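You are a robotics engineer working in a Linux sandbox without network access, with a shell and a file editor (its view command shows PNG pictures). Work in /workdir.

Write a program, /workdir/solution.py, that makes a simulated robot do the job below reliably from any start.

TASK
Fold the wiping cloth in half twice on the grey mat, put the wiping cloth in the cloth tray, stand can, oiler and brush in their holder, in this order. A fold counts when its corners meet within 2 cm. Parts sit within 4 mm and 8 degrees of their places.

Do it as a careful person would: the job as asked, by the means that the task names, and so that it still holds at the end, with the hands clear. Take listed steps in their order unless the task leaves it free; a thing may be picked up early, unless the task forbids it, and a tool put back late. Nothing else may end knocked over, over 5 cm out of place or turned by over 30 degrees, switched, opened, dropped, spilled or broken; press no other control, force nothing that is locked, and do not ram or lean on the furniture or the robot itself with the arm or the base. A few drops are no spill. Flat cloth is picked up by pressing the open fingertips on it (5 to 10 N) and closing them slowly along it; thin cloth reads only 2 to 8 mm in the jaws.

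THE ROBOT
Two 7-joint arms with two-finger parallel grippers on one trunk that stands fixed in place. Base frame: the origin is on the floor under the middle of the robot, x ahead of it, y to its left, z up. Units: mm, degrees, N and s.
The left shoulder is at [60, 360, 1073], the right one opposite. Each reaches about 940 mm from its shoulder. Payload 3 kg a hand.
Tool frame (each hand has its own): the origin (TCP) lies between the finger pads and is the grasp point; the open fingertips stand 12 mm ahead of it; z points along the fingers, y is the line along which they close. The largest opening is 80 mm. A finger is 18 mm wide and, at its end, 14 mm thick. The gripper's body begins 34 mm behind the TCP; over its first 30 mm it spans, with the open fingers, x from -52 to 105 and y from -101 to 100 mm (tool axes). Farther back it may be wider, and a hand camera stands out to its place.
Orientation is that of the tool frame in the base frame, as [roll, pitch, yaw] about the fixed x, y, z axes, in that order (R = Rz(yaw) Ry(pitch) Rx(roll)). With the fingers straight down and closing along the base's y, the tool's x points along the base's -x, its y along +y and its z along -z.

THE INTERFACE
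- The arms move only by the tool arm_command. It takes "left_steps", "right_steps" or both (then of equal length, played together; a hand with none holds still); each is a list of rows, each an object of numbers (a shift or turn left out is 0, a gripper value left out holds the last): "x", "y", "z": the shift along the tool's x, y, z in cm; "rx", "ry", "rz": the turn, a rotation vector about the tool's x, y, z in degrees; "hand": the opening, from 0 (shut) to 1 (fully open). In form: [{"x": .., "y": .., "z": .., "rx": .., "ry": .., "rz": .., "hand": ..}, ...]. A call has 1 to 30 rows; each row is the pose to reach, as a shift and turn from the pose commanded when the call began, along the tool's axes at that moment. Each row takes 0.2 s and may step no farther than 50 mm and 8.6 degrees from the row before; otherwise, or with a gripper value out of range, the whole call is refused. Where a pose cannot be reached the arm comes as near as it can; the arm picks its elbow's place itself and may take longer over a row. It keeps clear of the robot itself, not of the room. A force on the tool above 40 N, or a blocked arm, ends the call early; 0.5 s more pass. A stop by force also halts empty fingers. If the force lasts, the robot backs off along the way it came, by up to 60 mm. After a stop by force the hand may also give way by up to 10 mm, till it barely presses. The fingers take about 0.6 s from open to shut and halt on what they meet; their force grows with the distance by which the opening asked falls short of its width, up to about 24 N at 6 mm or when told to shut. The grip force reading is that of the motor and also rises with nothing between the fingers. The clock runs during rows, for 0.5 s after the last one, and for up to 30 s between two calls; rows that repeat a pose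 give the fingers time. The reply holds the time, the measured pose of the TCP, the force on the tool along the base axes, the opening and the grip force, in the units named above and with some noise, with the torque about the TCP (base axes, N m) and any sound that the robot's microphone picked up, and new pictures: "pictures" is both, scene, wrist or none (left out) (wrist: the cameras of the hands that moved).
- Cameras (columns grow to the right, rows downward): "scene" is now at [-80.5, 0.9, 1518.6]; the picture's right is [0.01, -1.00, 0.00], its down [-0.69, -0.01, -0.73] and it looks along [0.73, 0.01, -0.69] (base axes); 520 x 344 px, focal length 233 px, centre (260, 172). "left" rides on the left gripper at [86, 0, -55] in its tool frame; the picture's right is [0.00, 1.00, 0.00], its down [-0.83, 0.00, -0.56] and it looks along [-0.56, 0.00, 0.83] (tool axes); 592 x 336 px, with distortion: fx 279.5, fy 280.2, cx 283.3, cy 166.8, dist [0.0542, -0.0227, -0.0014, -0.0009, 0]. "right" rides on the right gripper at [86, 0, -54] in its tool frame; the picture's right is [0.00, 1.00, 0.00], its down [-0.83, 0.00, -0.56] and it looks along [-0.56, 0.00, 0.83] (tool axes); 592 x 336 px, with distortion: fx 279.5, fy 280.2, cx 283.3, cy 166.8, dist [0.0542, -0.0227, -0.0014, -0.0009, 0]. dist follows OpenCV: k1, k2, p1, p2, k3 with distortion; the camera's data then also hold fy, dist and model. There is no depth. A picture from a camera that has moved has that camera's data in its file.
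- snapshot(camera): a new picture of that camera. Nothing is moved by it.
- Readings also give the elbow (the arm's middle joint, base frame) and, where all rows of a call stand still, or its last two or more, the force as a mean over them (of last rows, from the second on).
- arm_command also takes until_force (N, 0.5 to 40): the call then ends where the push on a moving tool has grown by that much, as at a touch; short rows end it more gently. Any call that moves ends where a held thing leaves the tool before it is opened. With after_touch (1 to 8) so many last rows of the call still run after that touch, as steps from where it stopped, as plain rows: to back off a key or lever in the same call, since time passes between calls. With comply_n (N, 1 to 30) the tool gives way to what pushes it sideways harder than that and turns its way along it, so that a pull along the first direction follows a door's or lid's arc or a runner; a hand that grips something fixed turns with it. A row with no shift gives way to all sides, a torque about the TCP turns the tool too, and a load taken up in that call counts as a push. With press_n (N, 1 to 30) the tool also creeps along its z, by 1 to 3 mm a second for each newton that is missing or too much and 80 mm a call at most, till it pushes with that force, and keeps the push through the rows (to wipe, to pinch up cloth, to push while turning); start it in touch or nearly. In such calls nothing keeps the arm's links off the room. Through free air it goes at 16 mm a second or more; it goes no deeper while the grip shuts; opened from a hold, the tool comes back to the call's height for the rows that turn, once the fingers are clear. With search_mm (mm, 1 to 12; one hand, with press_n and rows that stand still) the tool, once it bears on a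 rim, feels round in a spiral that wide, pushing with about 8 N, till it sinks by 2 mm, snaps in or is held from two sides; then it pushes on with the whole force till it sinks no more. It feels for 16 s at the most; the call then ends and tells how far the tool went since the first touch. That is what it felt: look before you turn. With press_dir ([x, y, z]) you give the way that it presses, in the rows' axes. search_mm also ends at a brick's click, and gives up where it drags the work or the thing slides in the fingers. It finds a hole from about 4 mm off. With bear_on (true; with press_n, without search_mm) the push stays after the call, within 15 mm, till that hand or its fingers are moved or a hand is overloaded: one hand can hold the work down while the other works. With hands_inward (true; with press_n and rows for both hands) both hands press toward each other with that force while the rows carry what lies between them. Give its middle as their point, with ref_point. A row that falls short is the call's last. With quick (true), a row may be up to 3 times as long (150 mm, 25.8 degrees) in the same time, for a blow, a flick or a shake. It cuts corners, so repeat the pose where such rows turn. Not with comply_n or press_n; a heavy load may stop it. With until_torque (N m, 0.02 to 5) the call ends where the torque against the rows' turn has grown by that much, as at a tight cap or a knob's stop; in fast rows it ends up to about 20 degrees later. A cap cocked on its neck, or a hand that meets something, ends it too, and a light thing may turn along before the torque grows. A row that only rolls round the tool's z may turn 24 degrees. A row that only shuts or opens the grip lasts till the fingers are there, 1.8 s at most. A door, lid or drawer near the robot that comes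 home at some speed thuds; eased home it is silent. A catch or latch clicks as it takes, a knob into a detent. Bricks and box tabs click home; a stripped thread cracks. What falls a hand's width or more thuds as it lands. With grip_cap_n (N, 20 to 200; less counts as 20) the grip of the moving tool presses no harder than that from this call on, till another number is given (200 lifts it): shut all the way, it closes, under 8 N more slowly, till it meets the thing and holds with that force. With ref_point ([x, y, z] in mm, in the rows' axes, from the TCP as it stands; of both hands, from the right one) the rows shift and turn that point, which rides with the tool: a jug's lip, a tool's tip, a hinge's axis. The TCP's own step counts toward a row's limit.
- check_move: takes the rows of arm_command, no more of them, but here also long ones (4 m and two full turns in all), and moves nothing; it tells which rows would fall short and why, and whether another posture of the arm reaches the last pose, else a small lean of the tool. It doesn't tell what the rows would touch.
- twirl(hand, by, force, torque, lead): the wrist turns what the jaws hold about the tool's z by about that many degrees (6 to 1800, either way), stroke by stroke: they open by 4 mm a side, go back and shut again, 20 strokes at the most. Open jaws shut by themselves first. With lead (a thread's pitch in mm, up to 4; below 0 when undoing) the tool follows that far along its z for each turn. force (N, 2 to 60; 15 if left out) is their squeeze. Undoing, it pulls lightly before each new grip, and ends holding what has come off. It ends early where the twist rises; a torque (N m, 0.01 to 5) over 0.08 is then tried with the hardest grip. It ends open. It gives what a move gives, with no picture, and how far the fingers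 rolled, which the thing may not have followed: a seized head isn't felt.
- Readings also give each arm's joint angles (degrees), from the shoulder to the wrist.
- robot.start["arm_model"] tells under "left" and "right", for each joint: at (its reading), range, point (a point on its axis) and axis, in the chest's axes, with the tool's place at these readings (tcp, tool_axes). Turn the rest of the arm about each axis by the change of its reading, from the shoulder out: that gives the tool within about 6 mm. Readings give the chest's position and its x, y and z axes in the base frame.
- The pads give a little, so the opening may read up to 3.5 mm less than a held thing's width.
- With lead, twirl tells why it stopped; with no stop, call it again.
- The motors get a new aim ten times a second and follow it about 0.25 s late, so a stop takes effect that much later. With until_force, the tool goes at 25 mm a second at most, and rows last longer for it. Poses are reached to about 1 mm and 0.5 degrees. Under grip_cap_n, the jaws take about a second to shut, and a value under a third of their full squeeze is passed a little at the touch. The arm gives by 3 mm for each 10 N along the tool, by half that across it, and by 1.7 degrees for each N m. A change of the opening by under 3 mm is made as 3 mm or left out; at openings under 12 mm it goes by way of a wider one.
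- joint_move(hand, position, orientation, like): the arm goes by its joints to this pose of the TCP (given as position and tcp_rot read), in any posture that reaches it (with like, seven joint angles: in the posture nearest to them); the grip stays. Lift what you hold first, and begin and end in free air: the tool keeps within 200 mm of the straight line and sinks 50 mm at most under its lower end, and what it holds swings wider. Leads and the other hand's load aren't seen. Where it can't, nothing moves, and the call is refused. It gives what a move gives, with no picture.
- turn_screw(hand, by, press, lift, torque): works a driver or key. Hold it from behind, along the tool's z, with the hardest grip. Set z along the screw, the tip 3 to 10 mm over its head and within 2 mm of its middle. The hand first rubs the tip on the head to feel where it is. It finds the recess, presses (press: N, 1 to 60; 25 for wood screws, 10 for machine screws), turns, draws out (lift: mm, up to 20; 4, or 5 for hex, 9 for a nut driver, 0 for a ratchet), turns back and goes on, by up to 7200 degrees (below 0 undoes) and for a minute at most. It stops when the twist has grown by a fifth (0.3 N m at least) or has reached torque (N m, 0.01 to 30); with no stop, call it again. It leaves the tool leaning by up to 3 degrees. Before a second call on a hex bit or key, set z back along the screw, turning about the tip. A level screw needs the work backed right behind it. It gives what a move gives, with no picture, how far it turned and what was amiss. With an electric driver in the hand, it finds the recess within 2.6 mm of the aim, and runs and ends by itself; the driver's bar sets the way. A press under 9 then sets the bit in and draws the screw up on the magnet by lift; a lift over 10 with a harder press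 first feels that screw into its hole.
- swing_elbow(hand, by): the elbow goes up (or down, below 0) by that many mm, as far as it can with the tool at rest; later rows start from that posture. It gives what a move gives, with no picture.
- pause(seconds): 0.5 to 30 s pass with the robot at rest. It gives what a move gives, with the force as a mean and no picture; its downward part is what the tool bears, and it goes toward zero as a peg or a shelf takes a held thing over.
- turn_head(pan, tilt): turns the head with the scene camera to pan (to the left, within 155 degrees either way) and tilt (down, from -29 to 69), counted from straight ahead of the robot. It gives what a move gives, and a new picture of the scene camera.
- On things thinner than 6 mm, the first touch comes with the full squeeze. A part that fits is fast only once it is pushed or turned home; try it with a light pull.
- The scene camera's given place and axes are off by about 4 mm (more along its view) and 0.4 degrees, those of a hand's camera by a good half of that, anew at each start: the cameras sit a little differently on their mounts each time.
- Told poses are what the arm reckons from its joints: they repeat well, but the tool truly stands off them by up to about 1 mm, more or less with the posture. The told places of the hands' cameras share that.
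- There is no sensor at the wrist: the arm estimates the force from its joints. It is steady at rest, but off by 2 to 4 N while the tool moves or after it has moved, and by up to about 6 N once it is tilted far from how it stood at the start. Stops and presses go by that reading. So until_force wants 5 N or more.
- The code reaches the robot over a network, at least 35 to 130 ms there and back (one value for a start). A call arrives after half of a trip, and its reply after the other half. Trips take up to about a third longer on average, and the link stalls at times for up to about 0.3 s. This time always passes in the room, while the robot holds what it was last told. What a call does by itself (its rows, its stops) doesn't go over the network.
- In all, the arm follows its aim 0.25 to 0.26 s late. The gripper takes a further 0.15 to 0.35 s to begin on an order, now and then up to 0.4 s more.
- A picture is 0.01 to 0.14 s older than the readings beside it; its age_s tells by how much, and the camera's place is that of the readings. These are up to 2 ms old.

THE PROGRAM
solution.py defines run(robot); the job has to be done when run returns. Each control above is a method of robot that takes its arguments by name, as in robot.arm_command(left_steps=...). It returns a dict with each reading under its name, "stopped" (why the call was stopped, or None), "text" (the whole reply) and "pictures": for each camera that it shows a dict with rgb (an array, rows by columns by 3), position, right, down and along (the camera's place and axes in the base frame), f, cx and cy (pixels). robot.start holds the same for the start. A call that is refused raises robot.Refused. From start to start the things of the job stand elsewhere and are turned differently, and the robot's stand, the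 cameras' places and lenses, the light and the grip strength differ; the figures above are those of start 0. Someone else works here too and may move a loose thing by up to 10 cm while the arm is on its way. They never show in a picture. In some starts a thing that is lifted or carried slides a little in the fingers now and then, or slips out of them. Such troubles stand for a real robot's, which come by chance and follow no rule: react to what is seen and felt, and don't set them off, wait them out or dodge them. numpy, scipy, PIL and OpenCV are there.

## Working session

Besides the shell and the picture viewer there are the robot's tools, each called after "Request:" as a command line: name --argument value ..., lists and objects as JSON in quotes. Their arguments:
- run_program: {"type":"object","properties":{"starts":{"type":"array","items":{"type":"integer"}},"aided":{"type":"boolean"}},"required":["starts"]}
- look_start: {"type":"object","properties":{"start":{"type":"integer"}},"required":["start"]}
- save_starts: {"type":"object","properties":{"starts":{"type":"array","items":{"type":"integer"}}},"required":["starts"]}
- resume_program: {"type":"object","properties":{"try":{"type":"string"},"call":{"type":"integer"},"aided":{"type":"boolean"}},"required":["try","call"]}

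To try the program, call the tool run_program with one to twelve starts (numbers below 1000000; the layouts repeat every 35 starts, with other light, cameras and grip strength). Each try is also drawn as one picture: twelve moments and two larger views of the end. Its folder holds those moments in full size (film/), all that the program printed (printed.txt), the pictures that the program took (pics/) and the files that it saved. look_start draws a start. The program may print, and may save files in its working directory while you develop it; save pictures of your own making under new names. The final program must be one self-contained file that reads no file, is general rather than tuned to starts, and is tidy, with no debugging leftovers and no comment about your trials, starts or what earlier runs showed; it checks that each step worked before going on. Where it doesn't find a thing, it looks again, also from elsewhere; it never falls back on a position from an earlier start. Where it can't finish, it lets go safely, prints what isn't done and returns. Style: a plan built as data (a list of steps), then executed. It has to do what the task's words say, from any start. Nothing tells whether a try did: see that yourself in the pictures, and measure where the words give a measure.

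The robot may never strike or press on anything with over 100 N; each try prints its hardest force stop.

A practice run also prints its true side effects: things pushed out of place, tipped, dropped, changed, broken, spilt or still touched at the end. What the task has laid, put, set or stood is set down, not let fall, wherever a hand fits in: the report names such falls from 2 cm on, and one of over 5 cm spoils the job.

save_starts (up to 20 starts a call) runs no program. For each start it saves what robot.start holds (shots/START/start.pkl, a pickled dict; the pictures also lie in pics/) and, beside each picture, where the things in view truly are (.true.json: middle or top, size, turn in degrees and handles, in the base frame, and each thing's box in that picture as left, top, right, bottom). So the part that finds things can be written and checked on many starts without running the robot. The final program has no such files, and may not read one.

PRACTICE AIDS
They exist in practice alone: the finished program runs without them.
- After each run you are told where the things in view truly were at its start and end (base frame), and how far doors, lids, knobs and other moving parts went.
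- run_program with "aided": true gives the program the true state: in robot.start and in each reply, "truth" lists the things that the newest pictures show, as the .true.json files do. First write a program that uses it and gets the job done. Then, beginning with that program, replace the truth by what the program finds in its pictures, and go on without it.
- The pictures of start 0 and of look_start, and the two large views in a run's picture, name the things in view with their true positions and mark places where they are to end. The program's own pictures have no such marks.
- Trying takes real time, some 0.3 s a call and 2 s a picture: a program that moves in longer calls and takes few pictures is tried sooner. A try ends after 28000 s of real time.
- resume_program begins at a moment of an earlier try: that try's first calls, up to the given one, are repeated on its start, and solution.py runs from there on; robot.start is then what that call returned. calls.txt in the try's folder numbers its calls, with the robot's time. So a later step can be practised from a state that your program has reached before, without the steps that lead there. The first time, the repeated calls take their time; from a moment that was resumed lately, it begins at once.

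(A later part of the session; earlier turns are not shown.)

Request:
run_program --starts '[3,8,12,14,15,16,17,18,19,20,21,22]' --aided true

```text
start 3: the program ran to its end; ended at 227 s after 95 calls; force stops 0; side effects: none; picture: runs/020_start3/film.png
truly, at the start (base frame, mm): wiping cloth middle [765.0, 195.0, 742.0], its own corners [[604.0, 327.0, 741.0], [633.0, 33.0, 741.0], [926.0, 79.0, 741.0], [899.0, 343.0, 741.0]], 95% lying open; grey mat top [760.0, 200.0, 740.0], turned -90.0 degrees; cloth tray top [818.0, -135.0, 744.0], turned -90.0 degrees; cleaner can middle [596.0, -336.0, 802.0], turned -70.0 degrees; oiler middle [828.0, -326.0, 792.0], turned -91.0 degrees; dusting brush middle [704.0, -327.0, 799.0], turned -98.0 degrees; cloth tray middle [818.0, -135.0, 755.0], turned -90.0 degrees
truly, at the end (base frame, mm): wiping cloth middle [765.0, 195.0, 742.0], its own corners [[604.0, 327.0, 741.0], [633.0, 33.0, 741.0], [926.0, 79.0, 741.0], [899.0, 343.0, 741.0]], 95% lying open; grey mat top [760.0, 200.0, 740.0], turned -90.0 degrees; cloth tray top [818.0, -135.0, 744.0], turned -90.0 degrees; cleaner can middle [643.0, -84.0, 808.0], turned -70.0 degrees; oiler middle [643.0, -143.0, 798.0], turned -60.0 degrees; dusting brush middle [643.0, -193.0, 805.0], turned -72.0 degrees; cloth tray middle [818.0, -135.0, 755.0], turned -90.0 degrees

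start 8: the program ran to its end; ended at 194 s after 94 calls; force stops 0; side effects: none; picture: runs/020_start8/film.png
truly, at the start (base frame, mm): wiping cloth middle [765.0, 195.0, 742.0], its own corners [[604.0, 327.0, 741.0], [633.0, 33.0, 741.0], [926.0, 79.0, 741.0], [899.0, 343.0, 741.0]], 95% lying open; grey mat top [760.0, 200.0, 740.0], turned -90.0 degrees; cloth tray top [818.0, -135.0, 744.0], turned -90.0 degrees; cleaner can middle [646.0, -303.0, 802.0], turned -76.0 degrees; oiler middle [798.0, -352.0, 792.0], turned -103.0 degrees; dusting brush middle [818.0, -302.0, 799.0], turned -71.0 degrees; cloth tray middle [818.0, -135.0, 755.0], turned -90.0 degrees
truly, at the end (base frame, mm): wiping cloth middle [765.0, 195.0, 742.0], its own corners [[604.0, 327.0, 741.0], [633.0, 33.0, 741.0], [926.0, 79.0, 741.0], [899.0, 343.0, 741.0]], 95% lying open; grey mat top [760.0, 200.0, 740.0], turned -90.0 degrees; cloth tray top [818.0, -135.0, 744.0], turned -90.0 degrees; cleaner can middle [641.0, -84.0, 808.0], turned -76.0 degrees; oiler middle [641.0, -143.0, 798.0], turned -72.0 degrees; dusting brush middle [642.0, -192.0, 805.0], turned -56.0 degrees; cloth tray middle [818.0, -135.0, 755.0], turned -90.0 degrees

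start 12: the program ran to its end; ended at 206 s after 94 calls; force stops 0; side effects: none; picture: runs/020_start12/film.png
truly, at the start (base frame, mm): wiping cloth middle [765.0, 195.0, 742.0], its own corners [[604.0, 327.0, 741.0], [633.0, 33.0, 741.0], [926.0, 79.0, 741.0], [899.0, 343.0, 741.0]], 95% lying open; grey mat top [760.0, 200.0, 740.0], turned -90.0 degrees; cloth tray top [818.0, -135.0, 744.0], turned -90.0 degrees; cleaner can middle [626.0, -275.0, 802.0], turned -117.0 degrees; oiler middle [839.0, -296.0, 792.0], turned -81.0 degrees; dusting brush middle [744.0, -302.0, 799.0], turned -112.0 degrees
truly, at the end (base frame, mm): wiping cloth middle [765.0, 195.0, 742.0], its own corners [[604.0, 327.0, 741.0], [633.0, 33.0, 741.0], [926.0, 79.0, 741.0], [899.0, 343.0, 741.0]], 95% lying open; grey mat top [760.0, 200.0, 740.0], turned -90.0 degrees; cloth tray top [818.0, -135.0, 744.0], turned -90.0 degrees; cleaner can middle [642.0, -84.0, 808.0], turned -117.0 degrees; oiler middle [642.0, -144.0, 798.0], turned -66.0 degrees; dusting brush middle [642.0, -193.0, 805.0], turned -97.0 degrees; cloth tray middle [818.0, -135.0, 755.0], turned -90.0 degrees

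start 14: the program ran to its end; ended at 201 s after 94 calls; force stops 0; side effects: none; picture: runs/020_start14/film.png
truly, at the start (base frame, mm): wiping cloth middle [765.0, 195.0, 742.0], its own corners [[604.0, 327.0, 741.0], [633.0, 33.0, 741.0], [926.0, 79.0, 741.0], [899.0, 343.0, 741.0]], 95% lying open; grey mat top [760.0, 200.0, 740.0], turned -90.0 degrees; cloth tray top [818.0, -135.0, 744.0], turned -90.0 degrees; cleaner can middle [647.0, -322.0, 802.0], turned -111.0 degrees; oiler middle [720.0, -322.0, 792.0], turned -84.0 degrees; dusting brush middle [839.0, -337.0, 799.0], turned -66.0 degrees; cloth tray middle [818.0, -135.0, 755.0], turned -90.0 degrees
truly, at the end (base frame, mm): wiping cloth middle [765.0, 195.0, 742.0], its own corners [[604.0, 327.0, 741.0], [633.0, 33.0, 741.0], [926.0, 79.0, 741.0], [899.0, 343.0, 741.0]], 95% lying open; grey mat top [760.0, 200.0, 740.0], turned -90.0 degrees; cloth tray top [818.0, -135.0, 744.0], turned -90.0 degrees; cleaner can middle [641.0, -83.0, 808.0], turned -111.0 degrees; oiler middle [641.0, -144.0, 798.0], turned -53.0 degrees; dusting brush middle [642.0, -192.0, 805.0], turned -51.0 degrees; cloth tray middle [818.0, -135.0, 755.0], turned -90.0 degrees

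start 15: the program ran to its end; ended at 355 s after 150 calls; force stops 0; side effects: none; picture: runs/020_start15/film.png
truly, at the start (base frame, mm): wiping cloth middle [765.0, 195.0, 742.0], its own corners [[604.0, 327.0, 741.0], [633.0, 33.0, 741.0], [926.0, 79.0, 741.0], [899.0, 343.0, 741.0]], 95% lying open; grey mat top [760.0, 200.0, 740.0], turned -90.0 degrees; cloth tray top [818.0, -135.0, 744.0], turned -90.0 degrees; cleaner can middle [666.0, -292.0, 802.0], turned -66.0 degrees; oiler middle [717.0, -353.0, 792.0], turned -80.0 degrees; dusting brush middle [766.0, -354.0, 799.0], turned -57.0 degrees; cloth tray middle [818.0, -135.0, 755.0], turned -90.0 degrees
truly, at the end (base frame, mm): wiping cloth middle [765.0, 195.0, 742.0], its own corners [[604.0, 327.0, 741.0], [633.0, 33.0, 741.0], [926.0, 79.0, 741.0], [899.0, 343.0, 741.0]], 95% lying open; grey mat top [760.0, 200.0, 740.0], turned -90.0 degrees; cloth tray top [818.0, -135.0, 744.0], turned -90.0 degrees; cleaner can middle [642.0, -83.0, 808.0], turned -69.0 degrees; oiler middle [642.0, -143.0, 798.0], turned 6.0 degrees; dusting brush middle [643.0, -194.0, 805.0], turned -35.0 degrees; cloth tray middle [818.0, -135.0, 755.0], turned -90.0 degrees

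start 16: the program ran to its end; ended at 341 s after 160 calls; force stops 0; side effects: none; picture: runs/020_start16/film.png
truly, at the start (base frame, mm): wiping cloth middle [765.0, 195.0, 742.0], its own corners [[604.0, 327.0, 741.0], [633.0, 33.0, 741.0], [926.0, 79.0, 741.0], [899.0, 343.0, 741.0]], 95% lying open; grey mat top [760.0, 200.0, 740.0], turned -90.0 degrees; cloth tray top [818.0, -135.0, 744.0], turned -90.0 degrees; cleaner can middle [598.0, -321.0, 802.0], turned -83.0 degrees; oiler middle [674.0, -321.0, 792.0], turned -127.0 degrees; dusting brush middle [830.0, -333.0, 799.0], turned -92.0 degrees; cloth tray middle [818.0, -135.0, 755.0], turned -90.0 degrees
truly, at the end (base frame, mm): wiping cloth middle [765.0, 195.0, 742.0], its own corners [[604.0, 327.0, 741.0], [633.0, 33.0, 741.0], [926.0, 79.0, 741.0], [899.0, 343.0, 741.0]], 95% lying open; grey mat top [760.0, 200.0, 740.0], turned -90.0 degrees; cloth tray top [818.0, -135.0, 744.0], turned -90.0 degrees; cleaner can middle [642.0, -84.0, 808.0], turned -83.0 degrees; oiler middle [641.0, -144.0, 798.0], turned -97.0 degrees; dusting brush middle [642.0, -193.0, 805.0], turned -76.0 degrees; cloth tray middle [818.0, -135.0, 755.0], turned -90.0 degrees

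start 17: the program ran to its end; ended at 208 s after 102 calls; force stops 0; side effects: none; picture: runs/020_start17/film.png
truly, at the start (base frame, mm): wiping cloth middle [765.0, 195.0, 742.0], its own corners [[604.0, 327.0, 741.0], [633.0, 33.0, 741.0], [926.0, 79.0, 741.0], [899.0, 343.0, 741.0]], 95% lying open; grey mat top [760.0, 200.0, 740.0], turned -90.0 degrees; cloth tray top [818.0, -135.0, 744.0], turned -90.0 degrees; cleaner can middle [631.0, -284.0, 802.0], turned -88.0 degrees; oiler middle [721.0, -332.0, 792.0], turned -67.0 degrees; dusting brush middle [805.0, -322.0, 799.0], turned -83.0 degrees; cloth tray middle [818.0, -135.0, 755.0], turned -90.0 degrees
truly, at the end (base frame, mm): wiping cloth middle [765.0, 195.0, 742.0], its own corners [[604.0, 327.0, 741.0], [633.0, 33.0, 741.0], [926.0, 79.0, 741.0], [899.0, 343.0, 741.0]], 95% lying open; grey mat top [760.0, 200.0, 740.0], turned -90.0 degrees; cloth tray top [818.0, -135.0, 744.0], turned -90.0 degrees; cleaner can middle [642.0, -84.0, 808.0], turned -87.0 degrees; oiler middle [642.0, -144.0, 798.0], turned -38.0 degrees; dusting brush middle [643.0, -193.0, 805.0], turned -69.0 degrees; cloth tray middle [818.0, -135.0, 755.0], turned -90.0 degrees

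start 18: the program ran to its end; ended at 198 s after 94 calls; force stops 0; side effects: none; picture: runs/020_start18/film.png
truly, at the start (base frame, mm): wiping cloth middle [765.0, 195.0, 742.0], its own corners [[604.0, 327.0, 741.0], [633.0, 33.0, 741.0], [926.0, 79.0, 741.0], [899.0, 343.0, 741.0]], 95% lying open; grey mat top [760.0, 200.0, 740.0], turned -90.0 degrees; cloth tray top [818.0, -135.0, 744.0], turned -90.0 degrees; cleaner can middle [618.0, -330.0, 802.0], turned -64.0 degrees; oiler middle [836.0, -343.0, 792.0], turned -87.0 degrees; dusting brush middle [713.0, -321.0, 799.0], turned -115.0 degrees
truly, at the end (base frame, mm): wiping cloth middle [765.0, 195.0, 742.0], its own corners [[604.0, 327.0, 741.0], [633.0, 33.0, 741.0], [926.0, 79.0, 741.0], [899.0, 343.0, 741.0]], 95% lying open; grey mat top [760.0, 200.0, 740.0], turned -90.0 degrees; cloth tray top [818.0, -135.0, 744.0], turned -90.0 degrees; cleaner can middle [641.0, -84.0, 808.0], turned -64.0 degrees; oiler middle [641.0, -143.0, 798.0], turned -57.0 degrees; dusting brush middle [641.0, -192.0, 805.0], turned -100.0 degrees; cloth tray middle [818.0, -135.0, 755.0], turned -90.0 degrees

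start 19: the program ran to its end; ended at 211 s after 102 calls; force stops 0; side effects: none; picture: runs/020_start19/film.png
truly, at the start (base frame, mm): wiping cloth middle [765.0, 195.0, 742.0], its own corners [[604.0, 327.0, 741.0], [633.0, 33.0, 741.0], [926.0, 79.0, 741.0], [899.0, 343.0, 741.0]], 95% lying open; grey mat top [760.0, 200.0, 740.0], turned -90.0 degrees; cloth tray top [818.0, -135.0, 744.0], turned -90.0 degrees; cleaner can middle [649.0, -291.0, 802.0], turned -95.0 degrees; oiler middle [727.0, -347.0, 792.0], turned -114.0 degrees; dusting brush middle [835.0, -316.0, 799.0], turned -82.0 degrees
truly, at the end (base frame, mm): wiping cloth middle [765.0, 195.0, 742.0], its own corners [[604.0, 327.0, 741.0], [633.0, 33.0, 741.0], [926.0, 79.0, 741.0], [899.0, 343.0, 741.0]], 95% lying open; grey mat top [760.0, 200.0, 740.0], turned -90.0 degrees; cloth tray top [818.0, -135.0, 744.0], turned -90.0 degrees; cleaner can middle [641.0, -83.0, 808.0], turned -95.0 degrees; oiler middle [642.0, -144.0, 798.0], turned -84.0 degrees; dusting brush middle [643.0, -192.0, 805.0], turned -67.0 degrees; cloth tray middle [818.0, -135.0, 755.0], turned -90.0 degrees

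start 20: the program ran to its end; ended at 240 s after 101 calls; force stops 0; side effects: none; picture: runs/020_start20/film.png
truly, at the start (base frame, mm): wiping cloth middle [765.0, 195.0, 742.0], its own corners [[604.0, 327.0, 741.0], [633.0, 33.0, 741.0], [926.0, 79.0, 741.0], [899.0, 343.0, 741.0]], 95% lying open; grey mat top [760.0, 200.0, 740.0], turned -90.0 degrees; cloth tray top [818.0, -135.0, 744.0], turned -90.0 degrees; cleaner can middle [659.0, -352.0, 802.0], turned -115.0 degrees; oiler middle [675.0, -275.0, 792.0], turned -113.0 degrees; dusting brush middle [819.0, -292.0, 799.0], turned -78.0 degrees; cloth tray middle [818.0, -135.0, 755.0], turned -90.0 degrees
truly, at the end (base frame, mm): wiping cloth middle [765.0, 195.0, 742.0], its own corners [[604.0, 327.0, 741.0], [633.0, 33.0, 741.0], [926.0, 79.0, 741.0], [899.0, 343.0, 741.0]], 95% lying open; grey mat top [760.0, 200.0, 740.0], turned -90.0 degrees; cloth tray top [818.0, -135.0, 744.0], turned -90.0 degrees; cleaner can middle [642.0, -82.0, 808.0], turned -115.0 degrees; oiler middle [642.0, -143.0, 798.0], turned -83.0 degrees; dusting brush middle [641.0, -194.0, 805.0], turned -70.0 degrees; cloth tray middle [818.0, -135.0, 755.0], turned -90.0 degrees

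start 21: the program ran to its end; ended at 213 s after 102 calls; force stops 0; side effects: none; picture: runs/020_start21/film.png
truly, at the start (base frame, mm): wiping cloth middle [765.0, 195.0, 742.0], its own corners [[604.0, 327.0, 741.0], [633.0, 33.0, 741.0], [926.0, 79.0, 741.0], [899.0, 343.0, 741.0]], 95% lying open; grey mat top [760.0, 200.0, 740.0], turned -90.0 degrees; cloth tray top [818.0, -135.0, 744.0], turned -90.0 degrees; cleaner can middle [630.0, -337.0, 802.0], turned -79.0 degrees; oiler middle [710.0, -331.0, 792.0], turned -75.0 degrees; dusting brush middle [793.0, -309.0, 799.0], turned -72.0 degrees
truly, at the end (base frame, mm): wiping cloth middle [765.0, 195.0, 742.0], its own corners [[604.0, 327.0, 741.0], [633.0, 33.0, 741.0], [926.0, 79.0, 741.0], [899.0, 343.0, 741.0]], 95% lying open; grey mat top [760.0, 200.0, 740.0], turned -90.0 degrees; cloth tray top [818.0, -135.0, 744.0], turned -90.0 degrees; cleaner can middle [641.0, -84.0, 808.0], turned -79.0 degrees; oiler middle [641.0, -143.0, 798.0], turned -45.0 degrees; dusting brush middle [642.0, -192.0, 805.0], turned -56.0 degrees; cloth tray middle [818.0, -135.0, 755.0], turned -90.0 degrees

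start 22: the program ran to its end; ended at 215 s after 102 calls; force stops 0; side effects: none; picture: runs/020_start22/film.png
truly, at the start (base frame, mm): wiping cloth middle [765.0, 195.0, 742.0], its own corners [[604.0, 327.0, 741.0], [633.0, 33.0, 741.0], [926.0, 79.0, 741.0], [899.0, 343.0, 741.0]], 95% lying open; grey mat top [760.0, 200.0, 740.0], turned -90.0 degrees; cloth tray top [818.0, -135.0, 744.0], turned -90.0 degrees; cleaner can middle [661.0, -312.0, 802.0], turned -125.0 degrees; oiler middle [728.0, -278.0, 792.0], turned -84.0 degrees; dusting brush middle [771.0, -357.0, 799.0], turned -107.0 degrees
truly, at the end (base frame, mm): wiping cloth middle [765.0, 195.0, 742.0], its own corners [[604.0, 327.0, 741.0], [633.0, 33.0, 741.0], [926.0, 79.0, 741.0], [899.0, 343.0, 741.0]], 95% lying open; grey mat top [760.0, 200.0, 740.0], turned -90.0 degrees; cloth tray top [818.0, -135.0, 744.0], turned -90.0 degrees; cleaner can middle [641.0, -83.0, 808.0], turned -125.0 degrees; oiler middle [641.0, -144.0, 798.0], turned -24.0 degrees; dusting brush middle [642.0, -192.0, 805.0], turned -93.0 degrees; cloth tray middle [818.0, -135.0, 755.0], turned -90.0 degrees
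```

```bash
cd /workdir; ls; ls src dev runs | head -100; wc -l src/*; cat dev/mk2.sh
```

```text
dev
pics
runs
shots
solution.py
src
start0
survey.py
dev:
cam.py
col.py
dbg.py
e1.py
e10.py
e11.py
e12.py
e13.py
e14.py
e2.py
e3.py
e4.py
e5.py
e6.py
e7.py
e8.py
e9.py
ids.py
k0.py
k1.py
k2.py
last.py
lib.py
lib0.py
lib1.py
m1.py
m2.py
m3.py
mk.sh
mk2.sh
mock.py
mont.py
reach.py
t1.py
t2.py
t3.py
t4.py
t5.py
tail.py
top.py

runs:
002_start1
004_start1
005_start1
006_start1
006_start2
006_start3
006_start4
007_start1
007_start2
007_start3
008_start1
008_start2
008_start3
009_start0
009_start1
009_start2
009_start3
009_start4
009_start5
009_start6
009_start7
010_start0
010_start1
010_start2
010_start3
010_start4
010_start5
010_start6
010_start7
011_start0
011_start1
011_start2
011_start3
011_start4
011_start5
011_start6
011_start7
012_start0
012_start1
012_start2
012_start3
012_start4
012_start5
012_start6
012_start7
013_start0
013_start1
013_start2
013_start3
013_start4
013_start5
013_start6
013_start7
013_start8
013_start9
014_start0
014_start1
   74 src/a_base.py
   93 src/b_arms.py
  161 src/c_vision.py
  129 src/d_tools.py
  149 src/e_job.py
  261 src/g_stand.py
  867 total
#!/bin/bash
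cd /workdir/src; cat a_base.py b_arms.py $(ls c_*.py d_*.py e_*.py f_*.py g_*.py 2>/dev/null) > ../solution.py; cd ../dev; for f in "$@"; do cat $f >> ../solution.py; done
```

```bash
cd /workdir; cat src/a_base.py src/b_arms.py src/c_vision.py
```

```text
"""Fold the wiping cloth twice, put it in its tray, stand can, oiler and brush in their holder.

Lengths are in mm, angles in degrees, places in the robot's base frame.
"""
import itertools
import re
from dataclasses import dataclass

import cv2
import numpy as np
from scipy.ndimage import gaussian_filter1d, map_coordinates
from scipy.optimize import least_squares
from scipy.spatial.transform import Rotation

HANDS = ("left", "right")
SIDE = {"left": 1, "right": -1}
UP = np.array([0.0, 0.0, 1.0])
FINGERS_DOWN = np.diag([-1.0, 1.0, -1.0])
FULL_OPENING = 80.0
TIP = 12.0  # the fingertips stand this far ahead of the TCP


class Failed(Exception):
    """A step did not work."""


class Slipped(Failed):
    """A carried tool left the fingers."""


# ---------------------------------------------------------------- geometry

def vec(*values):
    return np.array(values, float)


def norm(v):
    return np.linalg.norm(v, axis=-1)


def unit(v):
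    return v / norm(v)[..., None]


def heading(v):
    return np.degrees(np.arctan2(v[1], v[0]))


def towards(angle):
    return vec(np.cos(np.radians(angle)), np.sin(np.radians(angle)))


def at_height(xy, z):
    xy = np.asarray(xy, float)[..., :2]
    return np.concatenate([xy, np.broadcast_to(z, xy.shape[:-1])[..., None]], axis=-1)


def pose(xy, z, yaw=0.0, lean=0.0, roll=0.0):
    """A hand pose. At yaw 0 the hand's camera is on the robot's side and the jaws close along y;
    lean tips the hand toward its camera, roll swings the fingertips to its left."""
    return vec(xy[0], xy[1], z, yaw, lean, roll)


def tool_axes(p):
    return Rotation.from_euler("ZYX", [p[3], -p[4], p[5]], degrees=True).as_matrix() @ FINGERS_DOWN


def shifted(p, by):
    return p + np.r_[by, np.zeros(6 - len(by))]


def raised(p, by):
    return shifted(p, by * UP)


# ---------------------------------------------------------------- moving the arms

def in_steps(goals, step, turn):
    """The poses after the first, with more put between so that no step is too long."""
    result = []
    for a, b in zip(goals, goals[1:]):
        count = max(norm((b - a)[:, :3]).max() / step, abs(b - a)[:, 3:].sum(-1).max() / turn)
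        result.extend(np.linspace(a, b, max(1, int(np.ceil(count - 0.04))) + 1)[1:])
    return result


class Arms:
    """Moves the hands along straight lines between poses and keeps the newest readings."""

    def __init__(self, robot):
        self.robot = robot
        self.readings = dict(robot.start)
        self.carrying = None  # the hand that carries a tool
        self.aim = {h: pose((0, 0), 0) for h in HANDS}  # the pose that each hand was last told
        self.aim = {h: self.where(h) for h in HANDS}
        chest = vec(*robot.start["chest position"])
        self.shoulder = {h: chest + robot.start["arm_model"][h]["point"][0] for h in HANDS}

    def where(self, hand):
        rotation = Rotation.from_euler("xyz", self.readings[hand + "_tcp_rot"], degrees=True).as_matrix()
        yaw, pitch, roll = Rotation.from_matrix(rotation @ FINGERS_DOWN).as_euler("ZYX", degrees=True)
        yaw += 360 * round((self.aim[hand][3] - yaw) / 360)
        return vec(*self.readings[hand + "_position"], yaw, -pitch, roll)

    def opening(self, hand):
        return self.readings[hand + "_opening"]

    def reaches(self, hand, p):
        """Whether the wrist is within the arm's length and its last joint within its range."""
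        along = tool_axes(p)[:, 2]
        arm = p[:3] - 210 * along - self.shoulder[hand]
        wrist = arm - 88 * unit(arm - (arm @ along) * along)
        return norm(wrist) < 702 and -105 < (heading(arm) - p[3]) * SIDE[hand] < 190

    def row(self, hand, goal, opening):
        inverse = tool_axes(self.aim[hand]).T
        shift = inverse @ (goal[:3] - self.aim[hand][:3]) / 10
        turn = Rotation.from_matrix(inverse @ tool_axes(goal)).as_rotvec(degrees=True)
        row = dict(zip(("x", "y", "z", "rx", "ry", "rz"), map(float, [*shift, *turn])))
        if opening is not None:
            row["hand"] = float(np.clip(opening / FULL_OPENING, 0, 1))
        return row

    def command(self, goals, openings, **options):
        """One arm_command. Returns how many rows ran and why it stopped, or None."""
        reply = self.robot.arm_command(**{h + "_steps": [self.row(h, *row) for row in zip(poses, openings)]
                                          for h, poses in goals.items()}, **options)
        self.readings.update(reply)
        stop, short = reply["stopped"], "out of reach" in reply["text"]
        at_row = re.search(r"row (\d+)", reply["text"] if short else stop or "")
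        done = int(np.clip(int(at_row.group(1)), 1, len(openings))) if at_row else len(openings)
        for hand, poses in goals.items():
            self.aim[hand] = poses[done - 1].copy()
            self.aim[hand] += (self.where(hand) - self.aim[hand]) * (1 if stop or short or options else 0.3)
        if self.carrying and self.opening(self.carrying) < 3:
            raise Slipped("it slipped out of the fingers")
        if short:
            raise Failed("a pose is out of the arm's reach")
        return done, stop

    def move(self, paths, opening=None, step=40.0, turn=7.5, rest=0, **options):
        """Takes each hand through its poses, all in step. Returns True where a guarded move
        (until_force) ended at a touch; any other stop by force fails."""
        hands = list(paths)
        goals = np.stack([np.atleast_2d(paths[h]) for h in hands], axis=1)
        goals = [*goals, *[goals[-1]] * rest]
        while goals:
            goals = in_steps([np.array([self.aim[h] for h in hands]), *goals], step, turn)
            size = int(np.ceil(len(goals) / np.ceil(len(goals) / 30)))
            done, stop = self.command(dict(zip(hands, np.stack(goals[:size], axis=1))), [opening] * size, **options)
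            goals = goals[done:]
            if stop and "left the tool" not in stop:
                if "until_force" in options:
                    return True
                raise Failed(f"the arm was stopped ({stop})")
        return False

    def lift(self, hands, by, **options):
        return self.move({h: raised(self.aim[h], by) for h in hands}, **options)

    def jaws(self, hands, openings, **options):
        """Runs the jaws through the openings with the hands at rest."""
        openings = list(openings)
        while openings:
            done, stop = self.command({h: [self.aim[h]] * len(openings) for h in hands}, openings, **options)
            openings = openings[done:] if stop and "left the tool" in stop else []


# ---------------------------------------------------------------- pictures

# How strongly a pixel shows a colour; each is linear across an edge.
COLOURS = {
    "light": lambda r, g, b: (r + g + b) / 3,
    "blue": lambda r, g, b: b - r,
    "red": lambda r, g, b: r - 1.25 * np.maximum(g, b),
    "green": lambda r, g, b: g - np.maximum(r, b),
    "yellow": lambda r, g, b: np.minimum(r, g) - 1.35 * b,
    "wood": lambda r, g, b: 3 * np.minimum(r - g, g - b),
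    "shade": lambda r, g, b: 255 - r,
}
FINGER_ROW = 238  # a hand's camera shows its own fingers below this row


class View:
    """A picture and the camera that took it. mount corrects the camera's told place and axes."""

    def __init__(self, picture, mount=None):
        self.rgb = picture["rgb"].astype(np.float32)[:None if mount is None else FINGER_ROW]
        self.mount = np.zeros(6) if mount is None else mount
        self.told_place = vec(*picture["position"])
        self.told_axes = Rotation.from_matrix(np.transpose([picture[k] for k in ("right", "down", "along")]))
        self.focal = vec(picture["f"], picture.get("fy", picture["f"]))
        self.middle = vec(picture["cx"], picture["cy"])
        self.dist = picture.get("dist", [0.0] * 5)

    def frame(self, mount=None):
        mount = self.mount if mount is None else mount
        axes = self.told_axes * Rotation.from_rotvec(mount[3:], degrees=True)
        return self.told_place + self.told_axes.apply(mount[:3]), axes.as_matrix()

    def project(self, points, mount=None):
        place, axes = self.frame(mount)
        local = (points - place) @ axes
        x, y = np.moveaxis(local[..., :2] / np.maximum(local[..., 2:], 1.0), -1, 0)
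        k1, k2, p1, p2, k3 = self.dist
        r2 = np.minimum(x * x + y * y, 2.0)
        scale = 1 + r2 * (k1 + r2 * (k2 + r2 * k3))
        bent = np.stack([x * scale + 2 * p1 * x * y + p2 * (r2 + 2 * x * x),
                         y * scale + 2 * p2 * x * y + p1 * (r2 + 2 * y * y)], axis=-1)
        return bent * self.focal + self.middle

    def strength(self, colour):
        return COLOURS[colour](*np.moveaxis(self.rgb, -1, 0))

    def mask(self, colour):
        """From 0 to 1: how surely each pixel has the colour, whatever the light."""
        brightest = self.rgb.max(-1)
        if colour == "black":
            return np.clip((55 - brightest) / 20, 0, 1)
        if colour == "light":
            return np.clip((self.rgb[..., 2] - 85) / 50, 0, 1)
        return np.clip((self.strength(colour) / (brightest + 10) - 0.2) / 0.25, 0, 1)

    def sample(self, image, points, mount=None):
        """The image's values where the points show; NaN for points out of view."""
        pixels = self.project(points, mount)
        return map_coordinates(image, np.moveaxis(pixels[..., ::-1], -1, 0), order=1, cval=np.nan)


# An outline is an array of three rows: points, the way along it, and the way out of the shape.

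def line(start, end, outward, count):
    points = np.linspace(start, end, count)
    return np.stack(np.broadcast_arrays(points, unit(end - start), outward))


def arc(centre, radius, a, b, angles, outward=None):
    cos, sin = np.cos(angles)[:, None], np.sin(angles)[:, None]
    radial = a * cos + b * sin
    return np.stack(np.broadcast_arrays(centre + radius * radial, b * cos - a * sin,
                                        radial if outward is None else outward))


def flat_circle(centre, radius):
    return arc(centre, radius, vec(1, 0, 0), vec(0, 1, 0), np.linspace(0, 2 * np.pi, 40, endpoint=False))


def rectangle(centre, size, angle):
    sides = []
    for k in range(4):
        out, along = at_height(towards(angle + 90 * k), 0), at_height(towards(angle + 90 * k + 90), 0)
        middle, half = centre + out * size[k % 2] / 2, 0.44 * size[1 - k % 2]
        sides.append(line(middle - half * along, middle + half * along, out, 24))
    return np.hstack(sides)


def find_edges(view, image, outline, reach, mount):
    """Looks across the outline, up to reach, for where the image falls most steeply. Returns which
    points are in view, which have an edge, and for those the plane through it in the camera's axes."""
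    points, along, outward = outline
    place, axes = view.frame(mount)
    across = unit(np.cross(along, points - place))
    across *= np.where((across * outward).sum(-1) < 0, -1, 1)[:, None]
    pixel = norm(points - place)[:, None] / view.focal[0]
    offsets = np.maximum(reach, 3 * pixel) * np.linspace(-1, 1, 49)
    values = view.sample(image, points[:, None] + offsets[..., None] * across[:, None], mount)
    in_view = np.isfinite(values).all(1)
    fall = -gaussian_filter1d(np.nan_to_num(values), 3.0, order=1, mode="nearest") * pixel / np.diff(offsets[:, :2])
    steepest = fall.argmax(1)
    found = in_view & (steepest > 3) & (steepest < 45) & (fall.max(1) > 2.5)
    weights = np.maximum(fall - 0.6 * fall.max(1, keepdims=True), 0) * (abs(np.arange(49) - steepest[:, None]) < 9)
    offset = (weights * offsets).sum(1) / (weights.sum(1) + 1e-9)
    planes = unit(np.cross(along, points + offset[:, None] * across - place)) @ axes
    return in_view, found, (planes / pixel)[found]


def fit_outline(views, shapes, guess, spread, reaches=(8, 4, 2), with_mount=False):
    """Adjusts the values of a model until its outlines lie on the edges in the views.
    shapes(values, camera place) gives {colour: outline}; spread is how far each guess may be off.
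    With with_mount the last six values correct the camera's mount.
    Returns the values and the share of the outline that lies on an edge."""
    values = guess = np.array(guess, float)

    def misses(v, matches):
        result = []
        for view, edges in zip(views, matches):
            place, axes = view.frame(v[-6:] if with_mount else None)
            for colour, outline in shapes(v, place).items():
                _, found, planes = edges[colour]
                result.append((((outline[0][found] - place) @ axes) * planes).sum(-1))
        return np.concatenate(result)

    def cost(v, matches, tolerance):
        miss = misses(v, matches) / tolerance
        return np.r_[np.sign(miss) * np.sqrt(np.log1p(miss * miss)) * tolerance, 2 * (v - guess) / spread]

    for reach in reaches:
        mount = values[-6:] if with_mount else None
        matches = [{colour: find_edges(view, view.strength(colour), outline, reach, mount)
                    for colour, outline in shapes(values, view.frame(mount)[0]).items()} for view in views]
        values = least_squares(cost, values, args=(matches, reach / 3), x_scale=spread, max_nfev=15).x
    in_view = sum(edges[0].sum() for match in matches for edges in match.values())
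    return values, (abs(misses(values, matches)) < 1.2).sum() / max(in_view, 20)


def floor_grid(centre, half, step):
    ticks = np.arange(-half, half + step / 2, step)
    return np.asarray(centre)[:2] + np.stack(np.meshgrid(ticks, ticks, indexing="ij"), axis=-1)


def search_outline(view, image, outlines, z, centre, half, step):
    """Slides flat outlines over a level plane round centre to where the image is highest just inside
    and lowest just outside. Returns the place, the index of the best outline and its contrast."""
    size = int(max(abs(o[0]).max() for o in outlines) / step) + 4
    grid = floor_grid(centre, (half // step + size) * step, step)
    plan = view.sample(image, at_height(grid, z))
    count = len(plan) - 2 * size

    def under(points):
        return np.stack([plan[i:i + count, j:j + count] for i, j in np.rint(points[:, :2] / step).astype(int) + size])

    scores = []
    for points, _, outward in outlines:
        contrast = np.nan_to_num(under(points - 2 * step * outward) - under(points + 2 * step * outward))
        scores.append(np.sort(contrast, axis=0)[:3 * len(points) // 4].mean(0))
    k, i, j = np.unravel_index(np.argmax(scores), np.shape(scores))
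    return grid[i + size, j + size], k, scores[k][i, j]
```

```bash
cd /workdir; cat src/d_tools.py src/e_job.py
```

```text
# ---------------------------------------------------------------- the three tools

@dataclass(frozen=True)
class Tool:
    """A round tool that stands on its foot. Its place is a pair: the foot's middle and the axis."""
    name: str
    profile: tuple  # (height, radius) from the foot up
    bands: tuple    # (from, to, colour); the first band has the colour that marks the tool
    grip: float     # height at which the fingers take it
    hole: float     # radius of its hole in the holder

    @property
    def length(self):
        return self.profile[-1][0]

    @property
    def colour(self):
        return self.bands[0][2]

    def radius(self, height):
        return np.interp(height, *zip(*self.profile))

    def surface(self, foot, axis=UP):
        heights = np.linspace(0, self.length, 14)[:, None, None]
        a = unit(np.cross(axis, vec(1, 0, 0) if abs(axis[0]) < 0.7 else vec(0, 1, 0)))
        rim = arc(0, 1, a, np.cross(axis, a), np.linspace(0, 2 * np.pi, 12, endpoint=False))[0]
        return (foot + heights * axis + self.radius(heights) * rim).reshape(-1, 3)

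    def outline(self, foot, axis, camera):
        """The borders of its marking colour as seen from a camera."""
        side = unit(np.cross(axis, camera - foot))
        near = np.cross(side, axis)
        distance, level = (camera - foot) @ near, (camera - foot) @ axis
        parts = []
        for low, high, colour in self.bands:
            if colour != self.colour:
                continue
            radius = self.radius((low + high) / 2)
            graze = min(radius / distance, 0.9)
            for sign in (-1, 1):
                out = graze * near + sign * np.sqrt(1 - graze ** 2) * side
                parts.append(line(foot + (low + 3) * axis + radius * out, foot + (high - 3) * axis + radius * out,
                                  out, int(high - low) // 3))
            for height, sign in ((low, -1), (high, 1)):
                face_shows = not 4 < height < self.length - 4 and sign * (level - height) > 0
                if sign < 0 or high == self.bands[0][1] or high > self.length - 4:
                    parts.append(arc(foot + height * axis, radius, -near if face_shows else near, side,
                                     np.linspace(-1, 1, 13), sign * axis))
        return np.hstack(parts)

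    def likeness(self, views, feet, axes):
        """For many places at once: how well the colours in the views fit the tool standing there."""
        total = 0
        for view in views:
            side = unit(np.cross(axes, view.frame()[0] - feet))[:, None]
            near = np.cross(side, axes[:, None])
            marked = view.mask(self.colour)
            for low, high, colour in self.bands:
                heights = np.linspace(low + 3, high - 3, max(2, int(high - low) // 15))[:, None]
                middle, radius = feet[:, None] + heights * axes[:, None], self.radius(heights)
                mask = marked if colour == self.colour else (view.mask(colour) - marked) / 2
                for sign in (-1, 1):
                    score = np.nan_to_num(view.sample(mask, middle + radius * (0.8 * near + sign * 0.6 * side)))
                    score -= np.nan_to_num(view.sample(marked, middle + sign * (radius + 4) * side)) / 2
                    total = total + score.sum(1) / (2 * len(views))
        return total / sum(max(2, int(high - low) // 15) * (1 if colour == self.colour else 0.5)
                           for low, high, colour in self.bands)


CAN = Tool("can", ((0, 20), (89, 20), (96, 17.3), (125, 17.3)),
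           ((3, 89, "red"), (89, 96, "light"), (96, 123, "red")), 110, 21)
OILER = Tool("oiler", ((0, 14), (60, 14), (70, 8), (82, 8), (85, 2.5), (104, 1)),
             ((29.5, 59.5, "green"), (0, 29, "light"), (60, 69, "light"), (70, 82, "green")), 83, 15)
BRUSH = Tool("brush", ((0, 9.7), (70, 9.7), (71, 8.5), (88, 8.5), (110, 11), (118, 10)),
             ((0.5, 69.6, "yellow"), (88, 118, "black")), 89, 11)
TOOLS = (CAN, OILER, BRUSH)


def fit_tool(tool, views, foot, axis, spread, reaches=(8, 4, 2)):
    """Refines a tool's place. spread: how far its grip point may be off along x, y, z, and its tilt."""
    def place(v):
        turned = Rotation.from_rotvec(v[3:], degrees=True).apply(axis)
        return v[:3] - tool.grip * turned, turned

    values, share = fit_outline(views, lambda v, camera: {tool.colour: tool.outline(*place(v), camera)},
                                np.r_[foot + tool.grip * axis, 0, 0, 0], vec(*spread, spread[3], spread[3]), reaches)
    return (*place(values), share)


def search_tool(tool, views, region):
    """Looks for a tool in any posture whose marking colour shows at some of the region's points."""
    votes = sum(np.nan_to_num(v.sample(v.mask(tool.colour), region)) > 0.5 for v in views)
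    if votes.max() < 2:
        return None
    spots = region[votes >= max(2, np.percentile(votes[votes >= 2], 70))]
    spots = spots[np.linspace(0, len(spots) - 1, 250).astype(int)]
    postures = np.array([UP] + [np.r_[towards(a) * np.cos(e), np.sin(e)]
                                for e in np.radians([-20, 0, 20, 40, 65]) for a in range(0, 360, 12)])
    axes = np.tile(postures, (len(spots), 1))
    feet = np.repeat(spots, len(postures), axis=0) - np.mean(tool.bands[0][:2]) * axes
    best = tool.likeness(views, feet, axes).argmax()
    foot, axis, share = fit_tool(tool, views, feet[best], axes[best], (20, 20, 20, 20), (10, 7, 4, 2))
    return (foot, axis) if share > 0.5 and tool.likeness(views, foot[None], axis[None])[0] > 0.35 else None


# The hand as boxes in its tool frame: (x from, to, half width in y, z from, to).
HAND_BOXES = ((-21, 21, 102, -100, -34), (-53, 0, 18, -82, -46), (20, 70, 10, -95, -55),
              (66, 106, 18, -75, -36), (-60, 60, 60, -230, -95))


def finger_boxes(opening):
    return (-9, 9, opening / 2 + 14, -8, TIP), (-11, 11, opening / 2 + 26, -34, -8)


def room(p, opening, points):
    """The least distance from the points to the hand at a pose; with no opening, to its body alone."""
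    local = (points - p[:3]) @ tool_axes(p)
    least = np.inf
    for x0, x1, half, z0, z1 in HAND_BOXES + (finger_boxes(opening) if opening else ()):
        outside = np.maximum(vec(x0, -half, z0) - local, local - vec(x1, half, z1))
        least = min(least, norm(np.maximum(outside, 0)).min())
    return least


def lowest(p, boxes):
    corners = [c for x0, x1, half, z0, z1 in boxes for c in itertools.product((x0, x1), (-half, half), (z0, z1))]
    return p[2] + (np.array(corners) @ tool_axes(p)[2]).min()


# ---------------------------------------------------------------- what is known of the bench

BENCH_HEIGHT = 740.0  # the usual height of a bench; the hands' cameras measure it
MAT_SIZE = (404.0, 430.0)
TRAY_SIZE, TRAY_HEIGHT = (220.0, 220.0), 30.0
HOLDER_SIZE, HOLDER_HEIGHT, HOLE_DEPTH = (60.0, 160.0), 36.0, 30.0
CLEAR = 165.0  # a TCP this far over the bench passes over everything on it
CAMERA = vec(86, 0, -55)  # a hand's camera in its tool frame ...
SIGHT = vec(-0.415, 0, 0.91)  # ... and the middle of what it sees past the fingers
MOUNT_SPREAD = (1.0, 1.0, 1.0, 0.1, 0.1, 0.1)


@dataclass
class Patch:
    """A level rectangle."""
    centre: np.ndarray
    angle: float
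    size: tuple

    def spot(self, x, y):
        return self.centre + x * towards(self.angle) + y * towards(self.angle + 90)

    def local(self, points):
        return (points[..., :2] - self.centre) @ np.transpose([towards(self.angle), towards(self.angle + 90)])

    def margin(self, points):
        """How far inside the points are; below zero outside."""
        return (vec(*self.size) / 2 - abs(self.local(points))).min(-1)

    def block(self, top):
        return at_height([self.spot(x, y) for x in np.arange(-0.5, 0.51, 0.1) * self.size[0]
                          for y in np.arange(-0.5, 0.51, 0.05) * self.size[1]], top)


class Job:
    """The robot and what it has found so far."""

    def __init__(self, robot):
        self.robot = robot
        self.arms = Arms(robot)
        self.mounts = {h: np.zeros(6) for h in HANDS}
        self.z = BENCH_HEIGHT
        self.mat = self.tray = self.holder = None
        self.holes = {}   # tool: middle of its hole
        self.places = {}  # tool: (foot, axis)
        self.homes = []   # where tools have stood on the bench

    def scene(self, pan, tilt):
        return View(self.robot.turn_head(pan=pan, tilt=tilt)["pictures"]["scene"])

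    def picture(self, hand):
        return View(self.robot.snapshot(camera=hand)["pictures"][hand], self.mounts[hand])

    def travel(self, goals, opening=None, rest=0):
        """Takes hands up, across and down to their goals."""
        paths = {}
        for hand, goal in goals.items():
            here = self.arms.aim[hand]
            paths[hand] = [raised(p, max(0, self.z + CLEAR - p[2])) for p in (here, goal)] + [goal]
        self.arms.move(paths, opening, rest=rest)

    def park(self, *hands):
        self.travel({h: pose(self.arms.shoulder[h][:2] + (390, 70 * SIDE[h]), self.z + 310) for h in hands})

    def look(self, hand, target, yaw, lean, distance):
        """A picture of a point from that distance, or from as near to that pose as the arm reaches."""
        goal = pose((0, 0), 0, yaw, lean)
        goal[:3] = target - tool_axes(goal) @ (CAMERA + distance * SIGHT)
        goal[2] = max(goal[2], self.z + CLEAR)
        back = unit(self.arms.shoulder[hand][:2] - goal[:2])
        for pull in range(0, 400, 10):
            if self.arms.reaches(hand, shifted(goal, pull * back)):
                self.travel({hand: shifted(goal, pull * back)}, rest=2)
                return self.picture(hand)
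        raise Failed("no pose to look from")


# ---------------------------------------------------------------- steps: the survey

def survey_bench(job):
    """Rough places of mat, tray and holder from the head's camera."""
    job.park(*HANDS)
    wanted = {"mat": ("light", MAT_SIZE, 0, 6), "tray": ("light", TRAY_SIZE, TRAY_HEIGHT, 5),
              "holder": ("wood", HOLDER_SIZE, HOLDER_HEIGHT - 6, 5)}
    for pan, tilt in ((0, 45), (-20, 50), (20, 50)):
        view = job.scene(pan, tilt)
        for name, (colour, size, height, step) in list(wanted.items()):
            angles = np.arange(-42, 43, 6)
            centre, k, contrast = search_outline(view, view.mask(colour), [rectangle(0, size, a) for a in angles],
                                                 job.z + height, (750, 0), 360, step)
            if contrast > 0.25:
                setattr(job, name, Patch(centre, angles[k], size))
                del wanted[name]
        if not wanted:
            return
    raise Failed("cannot see the " + " or the ".join(wanted))


def measure_mat(job):
    """Measures the mat from several sides, and with it the bench's height and the left camera's mount."""
    mat = job.mat
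    views = [job.look("left", at_height(mat.spot(x, y), job.z), mat.angle + yaw, lean, distance)
             for x, y, yaw, lean, distance in ((-40, 0, 0, -10, 450), (-130, -130, 50, 10, 330), (-130, -130, 0, 20, 330),
                                               (-150, -100, -165, -20, 350), (-60, -80, -90, 0, 380))]
    values, share = fit_outline(views, lambda v, _: {"light": rectangle(v[:3], v[4:6], v[3])},
                                np.r_[mat.centre, job.z, mat.angle, mat.size, np.zeros(6)],
                                np.r_[[30] * 6, MOUNT_SPREAD], (36, 20, 8, 4, 2), with_mount=True)
    if share < 0.6:
        raise Failed("cannot make out the mat's edges")
    job.mat, job.z = Patch(values[:2], values[3], tuple(values[4:6])), values[2]
    job.mounts["left"][:] = values[-6:]


def measure_holder(job):
    """Measures the holes from several sides, and with them the right camera's mount."""
    top = job.z + HOLDER_HEIGHT
    first = job.look("right", at_height(job.holder.centre, top), 0, -5, 300)
    found = [search_outline(first, -np.log(first.rgb[..., 0] + 10), [flat_circle(0, t.hole)], top,
                            job.holder.centre, 100, 1) for t in TOOLS]
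    holes = np.array([centre for centre, _, _ in found])
    views = [first] + [job.look("right", at_height(holes.mean(0), top), yaw, lean, distance)
                       for yaw, lean, distance in ((-60, 10, 250), (0, 20, 220), (90, 20, 220), (170, -20, 230))]

    def rims(v, _):
        return {"shade": np.hstack([flat_circle(np.r_[v[2 * i:2 * i + 2], v[6]], t.hole) for i, t in enumerate(TOOLS)])}

    values, share = fit_outline(views, rims, np.r_[holes.ravel(), top, np.zeros(6)],
                                np.r_[[30] * 6, 0.5, MOUNT_SPREAD], (7, 4, 2), with_mount=True)
    if share < 0.7:
        raise Failed("cannot make out the holder's holes")
    holes = values[:6].reshape(3, 2)
    job.holes = dict(zip(TOOLS, at_height(holes, values[6])))
    job.holder = Patch(0.53 * holes[0] + 0.47 * holes[2], heading(holes[0] - holes[2]) - 90, HOLDER_SIZE)
    job.mounts["right"][:] = values[-6:]


def measure_tray(job):
    for yaw in (0, 50):
        tray, rim = job.tray, job.z + TRAY_HEIGHT
        view = job.look("right", at_height(tray.centre, rim), yaw, -10, 420)
        angles = np.arange(-44, 45, 2)
        centre, k, contrast = search_outline(view, view.mask("light"), [rectangle(0, TRAY_SIZE, a) for a in angles],
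                                             rim, tray.centre, 130, 3)
        if contrast > 0.3:
            job.tray = Patch(centre, angles[k], TRAY_SIZE)
            return
    raise Failed("cannot make out the tray")
```

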